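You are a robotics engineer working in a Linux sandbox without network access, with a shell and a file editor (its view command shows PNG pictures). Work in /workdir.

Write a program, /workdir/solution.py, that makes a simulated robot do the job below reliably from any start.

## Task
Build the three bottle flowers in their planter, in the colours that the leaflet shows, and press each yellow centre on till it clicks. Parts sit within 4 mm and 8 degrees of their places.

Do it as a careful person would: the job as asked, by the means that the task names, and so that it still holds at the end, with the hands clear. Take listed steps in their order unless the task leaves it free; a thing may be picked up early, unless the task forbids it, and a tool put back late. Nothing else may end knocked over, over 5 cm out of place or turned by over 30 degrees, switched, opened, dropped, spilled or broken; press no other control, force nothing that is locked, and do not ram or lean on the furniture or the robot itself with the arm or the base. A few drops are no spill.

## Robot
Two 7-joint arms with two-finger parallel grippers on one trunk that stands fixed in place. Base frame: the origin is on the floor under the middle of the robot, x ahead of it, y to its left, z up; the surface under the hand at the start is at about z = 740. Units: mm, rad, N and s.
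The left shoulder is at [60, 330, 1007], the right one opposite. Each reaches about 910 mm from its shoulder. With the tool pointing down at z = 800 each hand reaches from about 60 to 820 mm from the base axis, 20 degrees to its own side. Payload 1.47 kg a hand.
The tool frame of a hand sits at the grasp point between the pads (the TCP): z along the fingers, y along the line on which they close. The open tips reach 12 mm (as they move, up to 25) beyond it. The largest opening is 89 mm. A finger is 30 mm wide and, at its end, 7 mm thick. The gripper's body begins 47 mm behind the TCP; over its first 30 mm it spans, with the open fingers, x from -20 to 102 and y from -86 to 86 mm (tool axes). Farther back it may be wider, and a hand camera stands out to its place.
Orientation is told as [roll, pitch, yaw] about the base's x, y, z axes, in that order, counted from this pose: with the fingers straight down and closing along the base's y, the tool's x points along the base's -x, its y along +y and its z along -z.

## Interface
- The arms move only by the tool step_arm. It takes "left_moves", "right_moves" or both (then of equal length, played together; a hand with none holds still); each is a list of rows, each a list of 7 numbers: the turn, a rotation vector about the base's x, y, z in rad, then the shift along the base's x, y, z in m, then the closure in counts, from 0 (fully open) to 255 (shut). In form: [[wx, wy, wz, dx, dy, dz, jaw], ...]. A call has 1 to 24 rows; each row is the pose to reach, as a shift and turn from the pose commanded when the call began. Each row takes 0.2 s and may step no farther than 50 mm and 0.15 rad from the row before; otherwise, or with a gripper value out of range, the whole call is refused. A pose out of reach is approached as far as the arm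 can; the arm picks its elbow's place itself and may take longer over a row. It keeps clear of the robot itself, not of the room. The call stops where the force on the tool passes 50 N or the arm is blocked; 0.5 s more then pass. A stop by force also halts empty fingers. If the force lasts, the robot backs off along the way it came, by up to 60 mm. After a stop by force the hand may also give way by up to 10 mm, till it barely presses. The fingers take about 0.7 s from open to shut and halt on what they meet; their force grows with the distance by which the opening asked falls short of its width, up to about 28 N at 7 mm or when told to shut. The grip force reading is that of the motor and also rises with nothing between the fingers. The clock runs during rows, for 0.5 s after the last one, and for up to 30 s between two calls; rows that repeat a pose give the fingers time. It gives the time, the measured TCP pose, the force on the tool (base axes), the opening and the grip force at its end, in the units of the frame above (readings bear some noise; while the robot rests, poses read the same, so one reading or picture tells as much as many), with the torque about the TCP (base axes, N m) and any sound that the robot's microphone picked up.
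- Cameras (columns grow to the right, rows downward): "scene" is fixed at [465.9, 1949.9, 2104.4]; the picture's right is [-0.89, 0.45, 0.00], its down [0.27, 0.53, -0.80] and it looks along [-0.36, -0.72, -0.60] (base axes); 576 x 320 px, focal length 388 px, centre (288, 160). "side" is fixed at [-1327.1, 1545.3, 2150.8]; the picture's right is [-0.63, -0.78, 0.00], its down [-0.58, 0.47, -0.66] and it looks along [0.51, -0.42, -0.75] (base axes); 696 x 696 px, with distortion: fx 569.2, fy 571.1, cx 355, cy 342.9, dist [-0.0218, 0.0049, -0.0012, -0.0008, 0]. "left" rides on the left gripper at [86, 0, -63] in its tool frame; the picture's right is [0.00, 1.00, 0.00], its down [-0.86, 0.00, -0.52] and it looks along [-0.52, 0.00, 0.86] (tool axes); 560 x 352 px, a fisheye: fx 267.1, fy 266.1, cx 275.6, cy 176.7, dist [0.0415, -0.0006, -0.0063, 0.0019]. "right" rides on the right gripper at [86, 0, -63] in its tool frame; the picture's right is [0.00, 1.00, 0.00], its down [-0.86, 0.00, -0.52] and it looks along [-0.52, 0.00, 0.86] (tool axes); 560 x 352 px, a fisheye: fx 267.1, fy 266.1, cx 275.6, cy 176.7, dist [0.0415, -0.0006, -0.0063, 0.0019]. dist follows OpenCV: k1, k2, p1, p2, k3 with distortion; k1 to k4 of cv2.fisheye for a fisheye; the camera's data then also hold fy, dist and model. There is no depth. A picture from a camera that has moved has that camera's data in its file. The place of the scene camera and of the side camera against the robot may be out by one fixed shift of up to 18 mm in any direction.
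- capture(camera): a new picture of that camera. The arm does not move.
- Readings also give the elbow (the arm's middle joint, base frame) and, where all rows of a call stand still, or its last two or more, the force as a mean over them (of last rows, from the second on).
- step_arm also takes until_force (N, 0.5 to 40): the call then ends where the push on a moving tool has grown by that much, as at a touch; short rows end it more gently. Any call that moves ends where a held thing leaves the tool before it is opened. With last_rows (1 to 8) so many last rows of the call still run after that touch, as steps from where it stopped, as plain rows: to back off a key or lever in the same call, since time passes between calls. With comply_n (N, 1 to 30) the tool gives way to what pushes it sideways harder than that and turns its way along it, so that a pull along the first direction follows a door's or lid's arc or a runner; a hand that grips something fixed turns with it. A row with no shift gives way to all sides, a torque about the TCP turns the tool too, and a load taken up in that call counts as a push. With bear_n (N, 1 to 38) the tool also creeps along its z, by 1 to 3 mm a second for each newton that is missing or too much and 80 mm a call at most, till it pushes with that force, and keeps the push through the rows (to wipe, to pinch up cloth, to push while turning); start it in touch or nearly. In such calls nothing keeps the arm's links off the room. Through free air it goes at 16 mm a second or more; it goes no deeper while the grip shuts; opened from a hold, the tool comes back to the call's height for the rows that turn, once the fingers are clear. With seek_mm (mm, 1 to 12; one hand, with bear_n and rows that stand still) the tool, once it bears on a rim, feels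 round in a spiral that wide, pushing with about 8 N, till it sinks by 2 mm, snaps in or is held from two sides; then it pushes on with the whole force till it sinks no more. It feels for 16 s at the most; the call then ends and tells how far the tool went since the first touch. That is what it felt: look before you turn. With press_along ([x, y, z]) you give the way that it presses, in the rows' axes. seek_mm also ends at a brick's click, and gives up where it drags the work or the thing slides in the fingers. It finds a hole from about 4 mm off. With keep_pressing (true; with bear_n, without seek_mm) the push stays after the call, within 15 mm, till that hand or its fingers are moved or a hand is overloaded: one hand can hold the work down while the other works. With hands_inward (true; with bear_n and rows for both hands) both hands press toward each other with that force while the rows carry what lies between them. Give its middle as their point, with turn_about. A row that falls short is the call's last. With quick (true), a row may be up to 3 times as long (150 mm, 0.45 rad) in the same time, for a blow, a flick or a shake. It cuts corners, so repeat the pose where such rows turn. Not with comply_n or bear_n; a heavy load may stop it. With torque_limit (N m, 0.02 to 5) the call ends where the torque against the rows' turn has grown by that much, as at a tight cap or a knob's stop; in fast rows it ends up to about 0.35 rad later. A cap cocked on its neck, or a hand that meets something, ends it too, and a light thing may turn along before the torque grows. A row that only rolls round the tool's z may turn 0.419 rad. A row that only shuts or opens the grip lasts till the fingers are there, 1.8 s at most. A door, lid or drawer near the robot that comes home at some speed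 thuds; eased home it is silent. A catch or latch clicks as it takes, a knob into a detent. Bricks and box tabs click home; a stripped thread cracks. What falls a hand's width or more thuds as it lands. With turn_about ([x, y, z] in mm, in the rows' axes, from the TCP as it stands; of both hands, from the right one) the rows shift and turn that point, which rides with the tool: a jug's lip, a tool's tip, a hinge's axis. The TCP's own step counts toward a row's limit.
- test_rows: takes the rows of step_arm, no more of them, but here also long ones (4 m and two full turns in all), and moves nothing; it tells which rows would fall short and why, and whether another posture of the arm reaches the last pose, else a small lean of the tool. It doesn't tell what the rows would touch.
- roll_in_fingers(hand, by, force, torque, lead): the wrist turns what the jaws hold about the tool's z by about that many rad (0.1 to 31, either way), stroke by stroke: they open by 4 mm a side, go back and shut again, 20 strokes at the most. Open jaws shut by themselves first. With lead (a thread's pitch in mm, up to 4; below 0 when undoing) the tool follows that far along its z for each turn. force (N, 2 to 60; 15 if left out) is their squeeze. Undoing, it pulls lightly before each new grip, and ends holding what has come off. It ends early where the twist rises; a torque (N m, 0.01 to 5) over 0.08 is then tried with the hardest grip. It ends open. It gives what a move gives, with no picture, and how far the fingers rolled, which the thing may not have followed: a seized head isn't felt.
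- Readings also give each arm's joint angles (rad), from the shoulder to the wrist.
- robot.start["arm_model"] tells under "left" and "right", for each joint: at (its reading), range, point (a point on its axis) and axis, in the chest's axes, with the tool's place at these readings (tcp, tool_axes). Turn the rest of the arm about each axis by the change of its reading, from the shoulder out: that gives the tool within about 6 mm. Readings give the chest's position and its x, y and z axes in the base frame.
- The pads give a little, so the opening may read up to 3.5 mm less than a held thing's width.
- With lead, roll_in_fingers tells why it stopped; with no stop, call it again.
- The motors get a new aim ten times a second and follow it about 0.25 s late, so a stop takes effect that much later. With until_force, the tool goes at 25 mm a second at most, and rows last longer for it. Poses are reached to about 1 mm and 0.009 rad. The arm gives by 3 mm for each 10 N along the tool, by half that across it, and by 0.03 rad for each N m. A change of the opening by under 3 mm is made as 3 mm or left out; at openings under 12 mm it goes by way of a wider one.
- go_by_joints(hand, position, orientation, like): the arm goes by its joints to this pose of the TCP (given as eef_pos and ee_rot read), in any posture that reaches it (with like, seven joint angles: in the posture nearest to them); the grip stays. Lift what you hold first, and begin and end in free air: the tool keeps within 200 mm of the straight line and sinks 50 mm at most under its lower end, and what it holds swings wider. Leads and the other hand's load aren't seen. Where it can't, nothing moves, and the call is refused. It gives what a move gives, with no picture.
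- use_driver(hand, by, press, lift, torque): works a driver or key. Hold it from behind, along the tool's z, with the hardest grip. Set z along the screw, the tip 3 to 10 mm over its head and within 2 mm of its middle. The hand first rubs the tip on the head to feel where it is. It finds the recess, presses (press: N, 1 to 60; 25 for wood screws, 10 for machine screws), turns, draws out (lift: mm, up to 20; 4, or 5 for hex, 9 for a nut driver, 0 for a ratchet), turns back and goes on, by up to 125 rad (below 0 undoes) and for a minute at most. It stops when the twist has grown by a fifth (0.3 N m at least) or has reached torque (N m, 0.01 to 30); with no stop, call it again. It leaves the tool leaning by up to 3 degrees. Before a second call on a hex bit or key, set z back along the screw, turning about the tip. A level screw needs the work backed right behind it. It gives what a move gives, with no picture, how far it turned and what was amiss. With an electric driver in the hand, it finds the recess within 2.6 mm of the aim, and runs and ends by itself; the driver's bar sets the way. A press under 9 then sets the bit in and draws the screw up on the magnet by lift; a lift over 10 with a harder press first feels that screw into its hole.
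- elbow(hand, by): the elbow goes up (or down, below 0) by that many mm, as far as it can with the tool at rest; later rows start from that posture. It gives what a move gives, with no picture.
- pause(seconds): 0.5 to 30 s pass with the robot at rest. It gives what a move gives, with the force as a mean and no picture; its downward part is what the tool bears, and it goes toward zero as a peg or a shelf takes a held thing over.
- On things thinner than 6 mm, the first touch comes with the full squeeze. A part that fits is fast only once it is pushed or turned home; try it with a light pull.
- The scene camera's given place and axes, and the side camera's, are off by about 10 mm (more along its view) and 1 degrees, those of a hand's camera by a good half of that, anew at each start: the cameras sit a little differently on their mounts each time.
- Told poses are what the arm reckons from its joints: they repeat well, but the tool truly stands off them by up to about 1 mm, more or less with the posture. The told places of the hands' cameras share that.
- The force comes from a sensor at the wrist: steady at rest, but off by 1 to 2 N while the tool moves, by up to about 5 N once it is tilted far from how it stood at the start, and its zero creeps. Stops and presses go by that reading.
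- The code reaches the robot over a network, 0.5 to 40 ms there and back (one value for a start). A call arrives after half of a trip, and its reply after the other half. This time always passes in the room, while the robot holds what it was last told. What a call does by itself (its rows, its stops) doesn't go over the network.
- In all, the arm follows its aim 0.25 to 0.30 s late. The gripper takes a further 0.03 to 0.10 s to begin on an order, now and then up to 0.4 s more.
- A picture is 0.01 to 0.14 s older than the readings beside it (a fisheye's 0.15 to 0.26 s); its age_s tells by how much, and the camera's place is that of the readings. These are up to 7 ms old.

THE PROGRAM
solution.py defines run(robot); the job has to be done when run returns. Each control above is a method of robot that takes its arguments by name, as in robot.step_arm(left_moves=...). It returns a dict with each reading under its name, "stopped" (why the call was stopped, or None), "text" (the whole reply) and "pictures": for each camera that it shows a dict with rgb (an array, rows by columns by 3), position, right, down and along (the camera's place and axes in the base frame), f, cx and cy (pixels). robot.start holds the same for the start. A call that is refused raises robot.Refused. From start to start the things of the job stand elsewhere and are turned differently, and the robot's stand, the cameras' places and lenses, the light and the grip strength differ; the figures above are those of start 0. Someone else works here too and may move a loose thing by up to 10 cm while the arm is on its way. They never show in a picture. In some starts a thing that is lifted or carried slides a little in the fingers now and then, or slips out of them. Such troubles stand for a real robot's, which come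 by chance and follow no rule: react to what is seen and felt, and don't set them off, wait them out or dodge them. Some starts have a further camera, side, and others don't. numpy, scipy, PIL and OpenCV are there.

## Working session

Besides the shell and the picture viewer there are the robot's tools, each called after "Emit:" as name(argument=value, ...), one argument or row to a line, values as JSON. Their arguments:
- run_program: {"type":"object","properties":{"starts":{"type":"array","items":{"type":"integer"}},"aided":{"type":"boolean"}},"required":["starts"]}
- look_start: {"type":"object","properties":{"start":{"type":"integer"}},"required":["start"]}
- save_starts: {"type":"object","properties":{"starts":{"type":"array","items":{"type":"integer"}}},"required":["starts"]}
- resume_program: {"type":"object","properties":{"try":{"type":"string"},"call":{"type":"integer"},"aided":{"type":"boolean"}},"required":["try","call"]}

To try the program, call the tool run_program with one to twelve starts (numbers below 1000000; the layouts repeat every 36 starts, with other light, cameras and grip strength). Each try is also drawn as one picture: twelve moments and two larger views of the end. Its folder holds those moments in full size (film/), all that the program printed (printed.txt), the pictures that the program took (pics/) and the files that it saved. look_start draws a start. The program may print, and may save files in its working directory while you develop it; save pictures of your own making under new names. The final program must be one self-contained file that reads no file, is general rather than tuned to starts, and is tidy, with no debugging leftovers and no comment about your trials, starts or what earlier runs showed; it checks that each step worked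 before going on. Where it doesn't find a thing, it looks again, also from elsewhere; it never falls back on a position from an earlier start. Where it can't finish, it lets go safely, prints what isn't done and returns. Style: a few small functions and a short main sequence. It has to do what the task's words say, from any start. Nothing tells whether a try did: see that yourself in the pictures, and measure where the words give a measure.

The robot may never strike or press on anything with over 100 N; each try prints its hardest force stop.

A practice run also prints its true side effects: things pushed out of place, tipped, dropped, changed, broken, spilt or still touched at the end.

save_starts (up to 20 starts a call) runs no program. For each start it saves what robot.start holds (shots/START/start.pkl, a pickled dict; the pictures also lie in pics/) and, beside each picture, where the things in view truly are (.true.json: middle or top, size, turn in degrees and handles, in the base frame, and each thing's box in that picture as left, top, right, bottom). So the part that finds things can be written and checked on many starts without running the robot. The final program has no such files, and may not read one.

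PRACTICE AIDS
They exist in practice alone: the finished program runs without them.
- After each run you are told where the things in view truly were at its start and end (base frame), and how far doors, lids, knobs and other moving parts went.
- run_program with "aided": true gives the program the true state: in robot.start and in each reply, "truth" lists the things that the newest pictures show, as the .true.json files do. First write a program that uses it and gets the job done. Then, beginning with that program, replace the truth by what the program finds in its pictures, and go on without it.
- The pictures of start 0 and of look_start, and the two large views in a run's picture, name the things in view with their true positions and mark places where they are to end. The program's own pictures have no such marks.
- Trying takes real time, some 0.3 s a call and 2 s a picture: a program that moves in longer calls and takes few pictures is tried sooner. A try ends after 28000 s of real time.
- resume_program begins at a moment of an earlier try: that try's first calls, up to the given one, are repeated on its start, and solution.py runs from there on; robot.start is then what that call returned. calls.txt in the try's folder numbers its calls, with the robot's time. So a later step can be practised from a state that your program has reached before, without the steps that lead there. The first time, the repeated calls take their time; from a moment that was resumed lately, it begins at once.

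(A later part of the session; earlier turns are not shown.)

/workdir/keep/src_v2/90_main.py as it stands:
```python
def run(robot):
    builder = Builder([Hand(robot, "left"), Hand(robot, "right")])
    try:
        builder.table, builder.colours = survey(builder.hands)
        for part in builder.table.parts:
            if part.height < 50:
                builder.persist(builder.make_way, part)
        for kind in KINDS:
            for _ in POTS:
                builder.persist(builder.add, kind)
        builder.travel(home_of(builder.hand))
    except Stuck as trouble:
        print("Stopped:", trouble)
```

```bash
cd /workdir; cat src/70_work.py src/90_main.py
```

```text
# ---------------------------------------------------------------- the work

# Places to look from, for the left hand: x, y and lean. The second set is for a second look.
LOOKOUTS = (((500, 420, 0.4), (690, 400, 0.7), (640, 60, 0.75)), ((720, 500, 0.6), (600, 280, 0.55), (420, 0, 0.3)))
# Where to try round a mouth, the likeliest first; x runs along the hand's heading, where a held part is least sure.
PROBES = sorted((np.array([1.5 * x + 0.75 * (y % 2), 1.3 * y, 0]) for x in range(-5, 6) for y in range(-3, 4)),
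                key=lambda offset: np.hypot(offset[0] / 1.5, offset[1]))[:27]


class Stuck(Exception):
    """The job cannot be carried on."""


class Setback(Exception):
    """A step did not work and has to be begun again."""


def home_of(hand):
    return tool_pose((380, 480 * hand.sign, 1100), 0.3 * hand.sign, 0.1)


def look_round(hand, places):
    """Pictures from high above this hand's half of the table."""
    pictures = []
    for x, y, lean in places:
        hand.go(tool_pose((x, y * hand.sign, 1080), 0, lean))
        pictures.append(hand.capture())
    return pictures


def survey(hands):
    """Calibrates both cameras and finds everything. Returns the table and the colours of each kind, pot by pot."""
    for hand in hands:
        hand.go(moved(hand.pose, UP * (1100 - hand.pose[2, 3])))
        hand.swing(home_of(hand))
    views = []
    for places in LOOKOUTS:
        for hand in hands:
            hand.open(FULL_OPENING)
            pictures = look_round(hand, places)
            if places is LOOKOUTS[0]:
                pictures += hand.calibrate(np.array([600, 150 * hand.sign, 1140]))
            views += [hand.view(picture, hand.opening) for picture in pictures]
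            hand.go(home_of(hand))
        planter, planter_share = find_planter(views)
        leaflet, leaflet_share = find_leaflet(views, planter)
        beside = [view.without(pieces_of(LEAFLET, leaflet)) for view in views]
        parts = find_kit(beside)
        missing = [part.name for part in parts if part.pose is None]
        missing += [name for name, share in (("planter", planter_share), ("leaflet", leaflet_share)) if share < 0.3]
        if not missing:
            colours = {kind: read_leaflet(views, leaflet, kind) if kind.name in PRINTED_RINGS else kind.colours
                       for kind in KINDS}
            return Table(planter, leaflet, plan_map(beside, "wood", TABLE + 9), parts), colours
    raise Stuck("not found: " + ", ".join(missing))


class Builder:
    def __init__(self, hands, table, colours):
        self.hands, self.hand, self.table, self.colours = hands, hands[0], table, colours
        self.part = None  # what the hand holds, with:
        self.held = self.origin = self.width = self.play = None  # its pose in the tool and before, and two openings

    # ---- moving about

    def use(self, hand):
        if hand is not self.hand:
            self.travel(home_of(self.hand))
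        self.hand = hand

    def points(self):
        points = hand_points(round(self.hand.opening))
        return points if self.part is None else np.vstack([points, apply(self.held, self.part.skin)])

    def travel(self, goal, gap=20):
        """Takes the hand, with what it holds, over everything to a pose."""
        hand, room = self.hand, self.table.room()
        for attempt in range(3):
            far = not hand.near(goal, 120)
            if far or attempt:
                hand.raise_elbow()
            goals, easy = room.route(hand, goal, self.points(), gap)
            arrived = (easy or attempt or not far) and hand.go(*goals)
            self.check_grip()
            if arrived:
                return
            high = [within_reach(hand.shoulder, moved(end, UP * (1200 - end[2, 3])), 60) for end in (hand.pose, goal)]
            hand.go(moved(hand.pose, UP * 30), high[0])
            if not hand.swing(high[1]) and hand.pose[2, 3] > 1100:
                hand.swing(moved(home_of(hand), UP * 100))
        raise Setback("the arm did not get there")

    def easiest(self, poses, prices):
        poses = np.array([within_reach(self.hand.shoulder, pose) for pose in poses])
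        return poses[np.argmin(self.table.room().cost(self.hand.shoulder, poses, self.points()) + prices)]

    def look_beside(self, pose, lift):
        """A view of what lies under the fingers at this pose, from a little above and to the side."""
        ahead = turn(UP * heading_of(pose))
        poses = [moved(pose, ahead @ (x, y, lift + z)) for z in (0, 40, 90)
                 for x, y in ((-40, 40), (-40, -40), (-60, 0), (0, 50), (0, -50))]
        self.travel(self.easiest(poses, 0.02 * np.arange(len(poses))))
        return self.hand.look()

    def look_at(self, point, distance, earlier=()):
        """A clear view of a point from about this distance, and from another side than the earlier views."""
        hand = self.hand
        tools = [tool_pose((0, 0, 0), hand.bearing(frame(point)) + heading, lean)
                 for heading in np.linspace(-1.2, 1.2, 7) for lean in (0.1, 0.35, 0.6, 0.85)]
        poses = np.array([moved(tool, point - apply(tool @ hand.camera, unit(np.array([aside, -0.15, 1])) * back))
                          for tool in tools for aside in (-0.4, 0, 0.4) for back in distance * np.array([1, 1.3, 1.7])])
        eyes = (poses @ hand.camera)[:, :3, 3]
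        prices = 2 * np.linalg.norm(eyes - point, axis=1) / distance + 3 * self.table.room().hides(point, eyes)
        prices += 0.1 * turned(poses, hand.pose) + BARRED * (strain(hand.shoulder, poses) >= BARRED)
        for view in earlier:
            prices += 3 * ramp(np.linalg.norm(unit(eyes - point) - unit(view.pose[:3, 3] - point), axis=1), 0.7, 0.2)
        self.travel(self.easiest(poses, prices))
        return hand.look()

    def look_about(self, point, distance, count, without):
        views = []
        for _ in range(count):
            view = self.look_at(point, distance, views)
            held = [] if self.part is None else pieces_of(self.part.shape, self.hand.pose @ self.held)
            views.append(view.without(pieces_of(LEAFLET, self.table.leaflet) + held + without))
        return views

    # ---- finding

    def inspect(self, part, grasp):
        """Takes a close look at a standing part that is about to be gripped, and tells whether it is there."""
        hover = moved(grasp, way_out(grasp) * (part.height - part.kind.grip + 35))
        views = [self.look_beside(hover, 40)]
        self.travel(self.easiest([moved(hover, UP * z) for z in (0, 30, 60)], (0, 0.02, 0.04)), 10)
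        views.append(self.hand.look())
        if part.tall:
            starts, tilt, enough = [part.pose @ upright((0, 0, 0), yaw) for yaw in (0, np.pi)], 0.03, 1
        else:
            starts, tilt, enough = [part.pose] + rest_poses(part, part.middle() - UP * part.height / 2), 0.2, 0.85
        pose, share = settle(views, part.shape, starts, (5, 5, 4, tilt, tilt, 0.15), enough, (14, 8, 4, 2.5, 2))
        part.pose = pose if min(share, agreement(views[-1:], part.shape, pose)) > 0.3 else None
        return part.pose is not None

    def look_for(self, part, place=None):
        """Looks from afar at a place, or closely at the part, which may lie any way up. Tells whether it shows."""
        point, distance = (part.middle(), 160 + part.height / 3) if place is None else (place, 330)
        views = self.look_about(point, distance, 3, self.table.pieces([part]))
        part.pose = find_stray(views, part)
        if part.pose is not None and part.kind is CENTRE_KIND:
            part.pose = hole_side(views, part)
        return part.pose is not None

    def search(self, part):
        """Looks for a part that was moved or dropped: first where it was last, then all over the table."""
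        first = np.append(part.last_seen[:2], TABLE)
        others = box((400, 720), (-520, -180, 180, 520), (TABLE,))
        for place in [first, *sorted(others, key=lambda place: np.linalg.norm(place - first))]:
            self.use(max(self.hands, key=lambda hand: hand.sign * place[1] + 200 * (hand is self.hand)))
            if self.look_for(part, place) and self.look_for(part):
                part.studied = True
                return
        raise Stuck(f"the {part.name} is lost")

    def find_planter_again(self):
        planter, share = find_planter(self.look_about(self.table.planter[:3, 3] + UP * 40, 380, 3, []))
        if share > 0.3:
            self.table.move_planter(planter)

    # ---- holding

    def holding(self):
        return self.hand.opening > 0.65 * self.width

    def check_grip(self):
        if self.part is not None and not self.holding():
            part, self.part = self.part, None
            part.lose(self.hand.pose @ self.held)
            raise Setback(f"the {part.name} has slipped out of the fingers")

    def measure_grip(self, view, wary=True):
        """Finds how the part sits between the fingers; if wary, it takes a clearly better fit to change that."""
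        views, shape, pads = [view.in_frame(self.hand.pose)], self.part.shape, frame(UP * 18)
        starts = [self.held] + [self.held @ upright((0, 0, 0), roll) for roll in (-0.35, 0.35) if self.part.kind.period]
        starts += [pads @ frame(rotation=turn([0, swing, 0])) @ inverse(pads) @ self.held for swing in (-0.2, 0.2)]
        starts += [moved(self.held, -self.hand.pose[2, :3] * sink) for sink in (5, 12)]
        enough, gain = (0.5, 0.15) if self.part.kind is STEM_KIND else (0.85, 0.08)
        held, share = settle(views, shape, starts, (2, 0.5, 2, 0.02, 0.08, 0.05), enough, (6, 4, 2.5, 2))
        if share > max(0.45, agreement(views, shape, self.held) + gain * wary):
            self.held = held

    def fetch(self, part, pot):
        """Picks a part up with a grip that suits this pot, or with no pot, setting it down upright."""
        hand, pose = self.hand, part.pose
        cost, grasp = self.table.best_grasp(hand, part, pot, 0.03)
        hand.open(part.play())
        if not (self.look_for(part) if part.fallen() else self.inspect(part, grasp)):
            part.lose(pose)
            raise Setback(f"the {part.name} is not where it was")
        cost, grasp = self.table.best_grasp(hand, part, pot, 0.3)
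        if cost >= BARRED:
            raise Setback(f"no room to grip the {part.name}")
        self.grip(part, grasp)
        hand.feel(way_out(grasp) * part.kind.draw, 15)
        self.check_grip()
        self.measure_grip(hand.look(), wary=False)

    def grip(self, part, grasp):
        hand, out, width, self.play = self.hand, way_out(grasp), part.width(), part.play()
        top = apply(part.pose, part.corners)[:, 2].max() - apply(grasp, hand_points(width))[:, 2].min()
        if abs(hand.opening - self.play) > 3:
            hand.open(self.play)
        self.travel(moved(grasp, out * (top + 14)), 5)
        if not hand.feel((grasp - hand.pose)[:3, 3] - out * 3 * part.fallen(), 4, 3):
            hand.slide(out * (finger_advance(width) - finger_advance(self.play)))
        self.origin, self.held = part.pose, inverse(hand.pose) @ part.pose
        part.lose(part.pose)
        if hand.near(grasp, 6):
            hand.open(0)
            if abs(hand.opening - width) < max(4, width / 5):
                self.part, self.width = part, hand.opening
                return
            hand.open(max(self.play, hand.opening + 6))
        part.misses.append(grasp)
        hand.slide(out * (top + 30))
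        raise Setback(f"the fingers missed the {part.name}")

    def let_go(self, way):
        part, self.part = self.part, None
        part.pose = self.hand.pose @ self.held
        self.hand.open(self.play)
        above = self.table.room().levels[2][cells(self.hand.pose[:3, 3])] - apply(part.pose, UP * part.kind.grip)[2]
        self.hand.slide(way * np.clip(above + 30, 40, 100), 12)

    def foot(self):
        return (self.hand.pose @ self.held)[:3, 3]

    # ---- putting on

    def find_mouth(self, pot, views):
        """Where the foot of the held part has to enter and where it has to end, or None if that doesn't show."""
        table, kind = self.table, self.part.kind
        if kind in (STEM_KIND, SLEEVE_KIND):
            planter, share = fit(views, PLANTER, table.planter, (4, 4, 1.5, 0, 0, 0.03))
            if share < 0.45:
                return None
            table.move_planter(planter)
        if kind is STEM_KIND:
            pot_pose, share = fit(views, POT_TOP, table.on_pot(pot, 0), (1.5, 1.5, 0.5, 0, 0, 0), (3, 2))
            return pot_pose[:3, 3], pot_pose[:3, 3] + UP * kind.seat
        stem, share = fit(views, STEM_TIP, table.on_pot(pot, STEM_KIND.seat), (4, 4, 1.5, 0, 0, 0), (14, 8, 4, 2.5, 2))
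        mouth = stem[:3, 3] + UP * (kind.mouth - STEM_KIND.seat)
        end = table.on_pot(pot, 0)[:3, 3] if kind is SLEEVE_KIND else mouth + UP * (kind.seat - kind.mouth)
        return (mouth, end) if share > 0.3 else None

    def over(self, point, yaw):
        """The tool's pose with the held part upright and its foot at this point."""
        return upright(point, yaw_of(self.table.planter) + yaw) @ inverse(self.held)

    def mouth_views(self, pot, yaw):
        """Two views of a pot or its stem; where they can, with the hand turned as it will be when putting on."""
        if not -0.4 < lean_in_hand(self.held) < 0.85:
            return self.look_about(self.table.on_pot(pot, self.part.kind.mouth)[:3, 3], 210, 3, [])
        hover, views = self.over(self.table.on_pot(pot, self.part.kind.mouth + 14)[:3, 3], yaw), []
        for pose, lift in ((hover, 15), (moved(hover, turn(UP * heading_of(hover)) @ (-5, -50, 0)), 0)):
            view = self.look_beside(pose, lift)
            self.measure_grip(view)
            views.append(view.without(pieces_of(self.part.shape, self.hand.pose @ self.held)))
        return views

    def bring(self, pot):
        """Carries the held part to its pot. Returns its turn, the mouth and the end of its way in."""
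        hand, table, kind = self.hand, self.table, self.part.kind
        for _ in range(2):
            yaws = yaws_of(kind)
            poses = np.array([self.over(table.on_pot(pot, kind.seat)[:3, 3], yaw) for yaw in yaws])
            costs = table.place_costs(hand, kind, pot, poses) + 0.05 * turned(poses, hand.pose)
            if costs.min() >= BARRED:
                raise Setback(f"no room to put the {self.part.name} on")
            yaw = yaws[costs.argmin()]
            way = self.find_mouth(pot, self.mouth_views(pot, yaw))
            if way:
                return yaw, *way
            self.find_planter_again()
        raise Setback("the pot does not show")

    def thread(self, yaw, mouth, end):
        """Starts the held part into its hole or onto its stem, trying round the mouth if it stands on the rim."""
        hand, depth, rim = self.hand, min(14, (mouth - end)[2] - 4), mouth[2] + 2
        self.travel(self.over(mouth + UP * 12, yaw), 4)
        for attempt, offset in enumerate(PROBES):
            if attempt % 9 == 0:
                self.measure_grip(hand.look(), wary=attempt == 0)
            aim = mouth + turn(UP * heading_of(hand.pose)) @ offset
            hand.go(self.over(np.append(aim[:2], rim + 3), yaw))
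            for force in (4, 6):
                hand.feel(aim - UP * depth - self.foot(), force, 0.9)
                if self.foot()[2] < mouth[2] - depth + 1.5 or not self.holding():
                    return True
                if self.foot()[2] > mouth[2] - 2.5:
                    break
            rim = max(mouth[2], self.foot()[2])
            hand.slide(UP * (rim + (12 if attempt % 9 == 8 else 4) - self.foot()[2]))
        return False

    def lower(self, end):
        """Slides the threaded part down till it sits."""
        while self.holding() and self.foot()[2] > end[2] + 12:
            way = end - self.foot()
            if not self.hand.feel(way * min(90, -way[2] - 8) / -way[2], 6):
                break
        for force in (3, 6, 9):
            if self.holding() and self.foot()[2] > end[2] + 2.5:
                self.hand.feel(end - UP * 4 - self.foot(), force, 1.2)

    def press(self, force):
        """Pushes straight down and eases off again. Tells whether there was a click."""
        hand = self.hand
        clicked = "snap" in hand.slide(-UP * (force + 14), 2, until_force=force)["text"]
        for _ in range(4):
            if hand.force[2] > 3:
                hand.slide(UP * hand.force[2] * 0.6)
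        return clicked

    def press_with_fingertips(self, centre):
        hand = self.hand
        hand.open(0)
        above = touching(hand.pose, apply(centre.pose, UP * (centre.height + 8)))
        clicked = any(hand.go(above) and self.press(force) for force in (25, 35))
        hand.go(moved(above, UP * 25))
        return clicked

    def sits(self, part, seat):
        """Looks at a part that was let go on its flower, and tells whether it is at its seat."""
        starts = [moved(seat, UP * lift) @ upright((0, 0, 0), roll)
                  for lift in (0, 8, 20, part.pose[2, 3] - seat[2, 3]) for roll in (0, -0.35, 0.35)]
        views = []
        for _ in range(3):
            views.append(self.look_at(part.middle(), 180, views) if views else self.hand.look())
            pose, share = settle(views[-1:], part.shape, starts, (2, 2, 3, 0.01, 0.01, 0.1), 0.7, (8, 4, 2.5, 2))
            if share > 0.35:
                part.pose = pose
                twist = abs(wrap(yaw_of(pose) - yaw_of(seat), part.kind.period)) if part.kind.period else 0
                return pose[2, 3] < seat[2, 3] + (5 if part.kind is CENTRE_KIND else 3.5) and twist < 0.08
        part.lose(seat)
        raise Setback(f"the {part.name} is not on its flower")

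    def put_on(self, pot):
        hand, part = self.hand, self.part
        for _ in range(2):
            yaw, mouth, end = self.bring(pot)
            if self.thread(yaw, mouth, end):
                break
        else:
            raise Setback(f"the {part.name} does not go on")
        seat = upright(end, yaw_of(self.table.planter) + yaw)
        if part.kind is CENTRE_KIND:
            clicked = self.holding() and self.press(22)
            self.let_go(way_out(hand.pose))
            self.sits(part, seat)
            part.sits = clicked or self.press_with_fingertips(part)
        else:
            for last in (False, False, True):
                self.lower(end)
                self.let_go(way_out(hand.pose))
                part.sits = self.sits(part, seat)
                if part.sits or last:
                    break
                self.grip(part, upright(np.append(end[:2], part.pose[2, 3]), yaw_of(part.pose)) @ inverse(self.held))
                hand.go(self.over(self.foot() + UP * 5, yaw))
        part.pot, part.pose = pot, seat

    # ---- the order of things

    def put_aside(self, room):
        """Sets the held part down, as upright as may be, where it will be easy to take again."""
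        hand, part, held = self.hand, self.part, self.held
        level = setting_down(part, held, self.play)[0]
        if part.kind is STEM_KIND or part.tall and tilt_of(level @ held) > 0.08:
            level = moved(self.origin, UP * part.kind.width / 2 - part.middle(self.origin)) @ inverse(held)
        racked = part.kind is STEM_KIND and tilt_of(self.origin) < 0.05
        goal = self.origin @ inverse(held) if racked else self.table.resting_place(hand, part, held, level, room)
        self.travel(moved(goal, UP * part.kind.draw))
        hand.feel(-UP * (part.kind.draw + 4), 3, 2)
        self.check_grip()
        tipping = tilt_of(goal @ held) > 0.08
        self.let_go(-hand.pose[:3, 2] if tipping else way_out(hand.pose))
        if tipping:
            part.lose(part.pose)

    def drag(self, part):
        """Draws a part that cannot be gripped where it lies into the open."""
        (cost, tool, shift), hand = min(((self.table.best_drag(hand, part), hand) for hand in self.hands),
                                        key=lambda way: way[0][0])
        if cost >= BARRED:
            raise Stuck(f"the {part.name} is out of reach")
        self.use(hand)
        hand.open(0)
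        self.travel(moved(tool, UP * 20), 5)
        if not hand.feel(-UP * 30, 3, 1.5):
            hand.slide(-UP * 2)
            hand.feel(shift, 12)
        part.lose(moved(part.pose, shift))
        hand.slide(UP * 50)

    def rearrange(self, part, room):
        """Makes a part easier to put on: takes it up and sets it down elsewhere, or failing that, drags it."""
        def cost(hand):
            return self.table.best_grasp(hand, part, None)[0]

        hand = min(self.hands, key=cost)
        if cost(hand) < BARRED:
            self.use(hand)
            self.fetch(part, None)
            self.put_aside(room)
        elif part.studied:
            self.drag(part)
        else:
            part.lose(part.pose)

    def make_way(self, part):
        """Moves a part out now if the flowers would leave too little room to reach it later."""
        table, flowers = self.table, self.table.built(part.kind)
        rooms = table.room([part]), table.room([other for other in table.parts if other is part or other.tall], flowers)
        now, later = (min(table.picks(hand, part, room)[1].min() for hand in self.hands) for room in rooms)
        if later > max(2.5, now + 1) and now < BARRED:
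            self.rearrange(part, table.room(extra=flowers))

    def choose(self, kind):
        """The cost, part, pot and hand to go on with: the hardest pair of the easiest pairing."""
        table = self.table
        parts = [part for part in table.parts if part.kind is kind and part.pot is None]
        pots = [pot for pot in range(3) if all(part.kind is not kind for part in table.flower(pot))]
        ways = {(part, pot): min(((table.best_grasp(hand, part, pot)[0] + 0.15 * (hand is not self.hand), part, pot, hand)
                                  for hand in self.hands), key=lambda way: way[0])
                for part in parts for pot in pots if part.colour == self.colours[kind][pot]}
        pairings = [[ways[pair] for pair in zip(parts, order)] for order in permutations(pots)
                    if all(pair in ways for pair in zip(parts, order))]
        pairing = min(pairings, key=lambda pairs: sum(min(way[0], 20) for way in pairs))
        return max(pairing, key=lambda way: way[0] if way[0] < BARRED else -way[0])

    def add(self, kind):
        cost, part, pot, hand = self.choose(kind)
        if cost >= BARRED:
            self.rearrange(part, self.table.room([part]))
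            raise Setback(f"the {part.name} had to be set right first")
        self.use(hand)
        self.fetch(part, pot)
        self.put_on(pot)

    def persist(self, step, subject):
        """Does a step, and after a setback frees the hand, finds what has moved and does the step again."""
        for _ in range(12):
            try:
                if self.part is not None:
                    self.put_aside(self.table.room())
                for part in self.table.parts:
                    if part.pose is None:
                        self.search(part)
                return step(subject)
            except Setback as setback:
                print("Going on after a setback:", setback)
        raise Stuck("too many setbacks")

    def withdraw(self):
        """Sets down what is held, if anything, and takes the hand clear."""
        with suppress(Setback):
            if self.part is not None:
                self.put_aside(self.table.room())
        with suppress(Setback):
            self.travel(home_of(self.hand))
def run(robot):
    hands = [Hand(robot, "left"), Hand(robot, "right")]
    try:
        builder = Builder(hands, *survey(hands))
    except Stuck as trouble:
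        print("Nothing was built;", trouble)
        return
    parts = builder.table.parts
    try:
        for part in parts:
            if not part.tall:
                builder.persist(builder.make_way, part)
        for kind in KINDS:
            for _ in POTS:
                builder.persist(builder.add, kind)
    except (Stuck, robot.Refused) as trouble:
        print("Stopped:", trouble)
    builder.withdraw()
    undone = [part.name for part in parts if not part.sits]
    print("Not in place: " + ", ".join(undone) if undone else "All three flowers are built.")
```

```bash
cd /workdir; cat src/60_plan.py src/65_table.py
```

```text
# ---------------------------------------------------------------- room to move

BARRED = 100.0
MARGINS = ((1, BARRED), (2, 3.0), (4, 1.0), (8, 0.3))  # cells of room beside the hand, and the cost of lacking them


def surface(xs, ys, zs, spacing):
    axes = [np.linspace(low, high, int(np.ceil((high - low) / spacing)) + 1) for low, high in (xs, ys, zs)]
    points = box(*axes)
    return points[((points == points.min(0)) | (points == points.max(0))).any(1)]


@lru_cache
def hand_points(opening):
    """Points on the outside of the gripper and its camera, in the tool's frame."""
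    y, z = opening / 2, finger_advance(opening)
    finger = np.vstack([surface((-12, 12), (y, y + 7.3), (z - 30, z + 12), 6),
                        surface((-15, 15), (y, y + 7.3), (z - 30, z + 9), 6),
                        surface((-12, 12), (y + 7, y + 14), (z - 32, z - 1), 8),
                        surface((-20, 20), (y + 7, y + 26), (z - 45, z - 22), 9),
                        surface((-16, 16), (y + 26, y + 54), (-80, z - 38), 9)])
    return np.vstack([finger, finger * (1, -1, 1), surface((-29, 29), (-55, 55), (-95, -41), 10),
                      surface((-39, 39), (-55, 55), (-135, -95), 10), surface((-62, -39), (-24, 24), (-124, -72), 10),
                      surface((29, 114), (-27, 27), (-125, -74), 10), surface((70, 114), (-27, 27), (-74, -48), 10)])


def cells(points):
    index = np.int32((points[..., :2] - GRID[0, 0]) / CELL + 0.5)
    return index[..., 0].clip(0, GRID.shape[0] - 1), index[..., 1].clip(0, GRID.shape[1] - 1)


def round_kernel(radius):
    return cv2.getStructuringElement(cv2.MORPH_ELLIPSE, (2 * radius + 1,) * 2)


def paint(heights, pieces):
    for piece in pieces:
        mask = np.zeros(heights.shape, np.uint8)
        cv2.fillConvexPoly(mask, cv2.convexHull(np.stack(cells(piece)[::-1], 1)), 1)
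        np.maximum(heights, mask * np.float32(piece[:, 2].max()), out=heights)
    return heights


def strain(shoulder, poses):
    """The cost of tool poses to the arm: 0 if it is at ease, BARRED or more beyond its limits."""
    angles, wrist, _ = posture(shoulder, poses)
    span, aside = (np.linalg.norm((wrist - shoulder)[..., :axes], axis=-1) for axes in (3, 2))
    limits = ((span, 570, FARTHEST), (span, 270, 180), (aside, 200, 110), (angles[..., 5], 0.6, 0.22),
              (abs(angles[..., 4]), 1.1, 1.9), (abs(angles[..., 6]), 1.2, 2.7),
              (-np.sign(shoulder[1]) * poses[..., 1, 3], 150, 340))
    used = np.array([(value - easy) / (limit - easy) for value, easy, limit in limits]).clip(0)
    return (used ** 2 + BARRED * (used > 1)).sum(0)


class Room:
    """The heights of everything on the table, against which poses of a hand are weighed."""

    def __init__(self, heights):
        self.levels = [cv2.dilate(heights, round_kernel(room)) for room, _ in MARGINS]

    def crowding(self, shoulder, poses, points):
        points = points @ np.swapaxes(poses[..., :3, :3], -1, -2) + poses[..., None, :3, 3]
        where = cells(points)
        cost = sum(price * (points[..., 2] < level[where]).any(-1) for level, (_, price) in zip(self.levels, MARGINS))
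        _, wrist, elbow = posture(shoulder, poses)
        joints = [poses[..., :3, 3] - back * poses[..., :3, 2] for back in (160, 205, 247)]
        joints += [wrist + share * (elbow - wrist) for share in (0, 0.15, 0.3, 0.45, 0.6)]
        belly = np.stack(joints, -2)[..., None, :] + np.vstack([disc(40, -20, 0, 8), disc(22, -48, 0, 5)])
        gap = (belly[..., 2] - self.levels[-1][cells(belly)]).min((-1, -2), initial=np.inf)
        return cost + BARRED * (gap < 5) + ramp(gap, 35, 5)

    def cost(self, shoulder, poses, points, lifted=None, base=0):
        """The cost of tool poses, which are approached from the `lifted` ones."""
        cost = base + np.maximum(strain(shoulder, poses), strain(shoulder, poses if lifted is None else lifted))
        free = np.flatnonzero(cost < BARRED)
        for batch in np.array_split(free, len(free) // 200 + 1):
            cost.flat[batch] += self.crowding(shoulder, poses.reshape(-1, 4, 4)[batch], points)
        return cost

    def hides(self, point, eyes):
        """For each eye, whether something stands between it and the point."""
        sight = point + (eyes - point)[:, None] * np.linspace(0.15, 1, 40)[:, None]
        return (sight[..., 2] < self.levels[2][cells(sight)]).any(1)

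    def route(self, hand, goal, points, gap):
        """Goals that lead up, across and down, no higher than it takes to pass `gap` over everything.

        Also tells whether the arm can follow them.
        """
        best = np.inf, None, False
        for height in np.arange(max(hand.pose[2, 3], goal[2, 3]), 1300, 25):
            goals = [within_reach(hand.shoulder, moved(end, UP * (height - end[2, 3]))) for end in (hand.pose, goal)]
            legs = [np.array(hand.path(start, end, 30)) for start, end in zip((hand.pose, *goals), (*goals, goal))]
            strains = [strain(hand.shoulder, leg).max() for leg in legs]
            cost = height / 200 + sum(strains) + 3 * sum(self.crowding(hand.shoulder, shifted(leg, -UP * sink), points).max()
                                                         for leg, sink in zip(legs, (0, gap, 0)))
            best = min(best, (cost, goals + [goal], max(strains) < BARRED), key=lambda way: way[0])
            if best[0] < height / 200 + 0.6:
                break
        return best[1:]


def within_reach(shoulder, pose, spare=8):
    for _ in range(4):
        arm = posture(shoulder, pose)[1] - shoulder
        pose = moved(pose, -unit(arm * (1, 1, 0)) * max(0, np.linalg.norm(arm) - FARTHEST + spare))
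    return pose


def grip_pose(width, heading, lean):
    """The tool's pose with the lower corner of the fingertips at height 0 and the pads beside the z axis."""
    pose, tip = tool_pose((0, 0, 0), heading, lean), 12 + finger_advance(width)
    pad = apply(pose, (-6 * np.clip(lean / 0.3, -1, 1), 0, tip - 6))
    corner = (tip - 3) * np.cos(lean) + 12 * abs(np.sin(lean)) + 3
    return moved(pose, (-pad[0], -pad[1], corner))


def touching(pose, point):
    """The tool's pose, shifted so that the lowest part of its shut fingertips is at this point."""
    points = apply(pose, hand_points(0))
    return moved(pose, point - points[points[:, 2] < points[:, 2].min() + 1].mean(0))


def lean_in_hand(held):
    """The tool's lean when a part that is held like this stands upright."""
    return np.arctan2(held[0, 2], -held[2, 2])


def setting_down(part, held, opening):
    """The tool's pose that has the held part as nearly upright as a level top at the origin allows, and its cost."""
    lean, best = lean_in_hand(held), (None, np.inf)
    for allowed in np.linspace(np.clip(lean, -1.3, 1.3), 0, 20):
        pose = frame(rotation=held[:3, :3].T @ turn([0, allowed - lean, 0]))
        low, lowest = (apply(pose, points)[:, 2].min() for points in (apply(held, part.corners), hand_points(opening)))
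        drop = max(0, low - lowest + 1)
        cost = abs(allowed - lean) + drop / 25
        if cost < best[1]:
            best = moved(pose, (*-part.middle(pose @ held)[:2], drop - low)), cost
    return best


def way_out(poses):
    """The most upward direction in which open fingers come off a part."""
    return unit(UP - poses[..., :3, 1] * poses[..., 2:3, 1])


def turned(poses, other):
    """A measure of how far poses are turned from another: 1.4 for each radian."""
    return np.linalg.norm((poses - other)[..., :3, :3], axis=(-1, -2))


def shifted(poses, shifts):
    poses = np.array(poses)
    poses[..., :3, 3] += shifts
    return poses
# ---------------------------------------------------------------- the work table

HEADINGS = np.arange(60) * np.pi / 30
LEANS = {-0.55: 4, -0.35: 3, -0.2: 2, 0: 0.5, 0.15: 0.15, 0.3: 0, 0.45: 0, 0.6: 0.15, 0.75: 0.6, 0.9: 3}  # and costs
LOW_LEANS = np.arange(-0.45, 1, 0.15)  # as far as the hand can lean with its fingertips on the table


@lru_cache
def all_grips(kind):
    """The ways to hold a standing part, in its frame, by lean and heading."""
    return shifted([[grip_pose(kind.width, heading, lean) for heading in HEADINGS] for lean in LEANS], UP * kind.grip)


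def sections(part):
    """The outlines on which the fingers can close when a part has fallen."""
    heights = {STEM_KIND: (110, 95, 130, 80, 145, 50, 20), SLEEVE_KIND: (58, 68, 50)}.get(part.kind)
    return [apply(part.pose, points) for points in
            ([disc(part.kind.width / 2, height, corners=60) for height in heights] if heights else [part.corners])]


def contacts(points, axis, heading):
    """How much askew level fingers meet an outline round this axis, and the middle between where they meet it."""
    across = turn(UP * heading)[:, 1]
    near, far = (points[side > side.max() - 0.3].mean(0) for side in (points @ across, -points @ across))
    return max(np.linalg.norm(np.cross(unit(far - near), across)), abs(axis @ across)), (near + far) / 2


def yaws_of(kind):
    """The turns against the planter in which a part looks as in the leaflet."""
    return kind.yaw + np.arange(0, 2 * np.pi - 0.01, kind.period or HEADINGS[1])


class Table:
    """What is known of the planter, the fixtures and the parts."""

    def __init__(self, planter, leaflet, wood, parts):
        self.planter, self.leaflet, self.wood, self.parts = planter, leaflet, wood, parts
        self.boards = np.zeros(wood.shape, np.uint8)
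        stems = np.array([part.pose[:3, 3] for part in parts if part.kind is STEM_KIND])
        line = np.linalg.svd(stems - stems.mean(0))[2][0]
        fixtures = [apply(upright(stems.mean(0), np.arctan2(line[1], line[0])), RACK_BAR)]
        fixtures += [SLEEVE_PEG + part.pose[:3, 3] for part in parts if part.kind is SLEEVE_KIND]
        for contour in cv2.findContours(np.uint8(wood > 0.6), cv2.RETR_EXTERNAL, cv2.CHAIN_APPROX_SIMPLE)[0]:
            if cv2.contourArea(contour) * CELL ** 2 > 150 ** 2:
                middle, _, angle = outline = cv2.minAreaRect(contour)
                cv2.fillConvexPoly(self.boards, np.int32(np.round(cv2.boxPoints(outline))), 1)
                board = upright([*GRID[0, 0] + np.flip(middle) * CELL, TABLE], wrap(-np.radians(angle), np.pi / 2))
                if np.linalg.norm(board[:3, 3] - stems.mean(0)) > 250:
                    fixtures += [apply(board, peg) for peg in RING_PEGS]
        self.ground = paint(np.float32(TABLE + 9 * self.boards), fixtures + [apply(leaflet, slab) for slab in EASEL])
        self.between = cv2.fillConvexPoly(0 * self.boards, cv2.convexHull(cv2.findNonZero(self.boards)), 1)

    def pieces(self, without=()):
        return [piece for part in self.parts if part.pose is not None and part not in without
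                for piece in pieces_of(part.shape, part.pose)]

    def heights(self, without=(), extra=()):
        return paint(self.ground.copy(), [*pieces_of(PLANTER, self.planter), *self.pieces(without), *extra])

    def room(self, without=(), extra=()):
        return Room(self.heights(without, extra))

    def flower(self, pot):
        return [part for part in self.parts if part.pot == pot]

    def on_pot(self, pot, height, yaw=0.0):
        return self.planter @ upright((POTS[pot][0], 0, POTS[pot][1] + height), yaw)

    def built(self, last):
        """The pieces of all three flowers as they will stand once this kind of part is on them."""
        return [piece for kind in KINDS[:KINDS.index(last) + 1] for pot in range(3)
                for piece in pieces_of(kind.shape(""), self.on_pot(pot, kind.seat, kind.yaw))]

    def move_planter(self, pose):
        for part in self.parts:
            if part.pot is not None:
                part.pose = pose @ inverse(self.planter) @ part.pose
        self.planter = pose

    def resting_place(self, hand, part, held, level, room):
        """The easiest tool pose that is `level` over a free place between or on the boards."""
        heights, resting = self.heights(), level @ held
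        bare = self.between & (heights == TABLE + 9 * self.boards) & (cv2.dilate(heights, None) == cv2.erode(heights, None))
        size = np.hypot(*apply(resting, part.corners)[:, :2].T).max()
        spare = cv2.distanceTransform(np.uint8(bare), cv2.DIST_L2, 5)[::10, ::10] * CELL - size
        spots, spare = np.dstack([GRID, heights])[::10, ::10][spare > 0], spare[spare > 0]
        places = np.array([[upright(spot, yaw) for yaw in HEADINGS[::5]] for spot in spots])
        prices = (2 * ramp(spare, 60, 0) ** 2 + np.linalg.norm(spots - self.planter[:3, 3], axis=1) / 1000)[:, None]
        if part.tall and tilt_of(resting) > 1:  # it is easiest to take again with its foot pointing out and aside
            prices = prices + 3 * abs(dot((places @ resting)[..., :3, 2], unit(spots - hand.shoulder)[:, None])[..., 0] + 0.4)
        costs = room.cost(hand.shoulder, shifted(places @ level, UP * 2), hand_points(part.kind.play), base=prices)
        return places[np.unravel_index(costs.argmin(), costs.shape)] @ level

    def best_drag(self, hand, part):
        """The cost, tool pose and shift with which shut fingertips on top of a part draw it into the open."""
        heights, room, skin = self.heights([part]), self.room([part]), apply(part.pose, part.skin)
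        clutter = cv2.GaussianBlur(np.clip(heights - skin[:, 2].min(), 0, 60) + 15 * (1 - self.between), (0, 0), 25 / CELL)
        top = part.middle() + UP * (part.kind.width if part.tall else part.height) / 2
        tools = np.array([touching(tool_pose(top, heading, lean), top) for heading in HEADINGS[::3] for lean in (0, 0.3, 0.6)])
        ways = []
        for shift in np.vstack([disc(length, 0, corners=12) for length in (45, 90)]):
            steps = shift * np.linspace(0, 1, 7)[:, None]
            caught = np.clip(heights[cells(skin + steps[:, None])] - skin[:, 2] - 3, 0, 10).mean(1)
            costs = np.max([room.cost(hand.shoulder, shifted(tools, step + UP * 2), hand_points(0)) for step in steps[::2]], 0)
            cost = costs.min() + 20 * (caught.max() - caught[0]) + clutter[cells(skin + shift)].mean()
            ways.append((cost, tools[costs.argmin()], shift))
        return min(ways, key=lambda way: way[0])

    def fallen_grasps(self, part):
        """Tool poses from above in which the fingers close squarely on a fallen part, with their costs."""
        grasps, costs, axis = [], [], part.pose[:3, 2]
        for points in sections(part):
            ways = [(*contacts(points, axis, heading), heading) for heading in HEADINGS + np.arctan2(axis[1], axis[0])]
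            for skew, point, heading in sorted(ways, key=lambda way: way[0])[:2 if part.tall else 24]:
                point[2] = np.clip(self.ground[cells(point)] + 1, point[2] - 8, point[2] - 1.5)
                grasps += [moved(grip_pose(part.width(), heading, lean), point) for lean in LOW_LEANS]
                costs += [min((skew / 0.08) ** 2, 20)] * len(LOW_LEANS)
        return np.array(grasps), np.array(costs)

    def picks(self, hand, part, room):
        """Tool poses to grip a part with where it is, each a little higher if it lacks room, and their costs."""
        if part.fallen():
            grasps, base = self.fallen_grasps(part)
        else:
            on_edges = 0.5 + 0.5 * np.cos(8 * HEADINGS)  # the sleeve has eight faces, and rolls if gripped between them
            grasps = part.pose @ all_grips(part.kind)
            base = np.array([*LEANS.values()])[:, None] + on_edges * (part.kind is SLEEVE_KIND)
        for miss in part.misses:
            base = base + 3 * ramp(turned(grasps, miss), 1.0, 0.3)
        costs = np.full(base.shape, BARRED)
        for lift, price in ((0, 0), (3, 1), (3, 4), (3, 12)):
            grasps = shifted(grasps, UP * lift * (costs >= BARRED)[..., None])
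            lifted = shifted(grasps, way_out(grasps) * part.kind.draw)
            costs = np.minimum(costs, room.cost(hand.shoulder, grasps, hand_points(part.play()), lifted,
                                                base + price + BARRED * (costs < BARRED)))
        return grasps, costs

    def best_grasp(self, hand, part, pot, stay=0.0):
        """The cost and pose of the grasp that is easiest here and afterwards; `stay` favours the hand's present turn."""
        grasps, costs = self.picks(hand, part, self.room([part]))
        costs += self.onward_costs(hand, part, grasps, pot) + stay * turned(grasps, hand.pose)
        return costs.min(), grasps[np.unravel_index(costs.argmin(), costs.shape)]

    def place_costs(self, hand, kind, pot, poses):
        lifted = shifted(poses, UP * (kind.mouth - kind.seat + 12))
        return self.room(self.flower(pot)).cost(hand.shoulder, poses, hand_points(kind.play), lifted)

    def onward_costs(self, hand, part, grasps, pot):
        """For each grasp, the cost of going on to this pot, or with no pot, of setting the part down upright."""
        kind = part.kind
        if not part.fallen():
            costs = 0 * grasps[..., 0, 0] if pot is None else \
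                self.place_costs(hand, kind, pot, self.on_pot(pot, kind.seat, kind.yaw) @ all_grips(kind))
            ways = len(yaws_of(kind))
            return np.tile(costs.reshape(len(LEANS), ways, -1).min(1), ways)
        if kind is STEM_KIND and pot is not None:
            seats = np.array([self.on_pot(pot, kind.seat, yaw) for yaw in HEADINGS[::2]])
            return self.place_costs(hand, kind, pot, seats[:, None] @ inverse(part.pose) @ grasps).min(0)
        if kind is STEM_KIND or pot is not None:
            return np.full(len(grasps), 0 if pot is None else BARRED)
        return np.array([4 * setting_down(part, inverse(grasp) @ part.pose, part.play())[1] for grasp in grasps])
```

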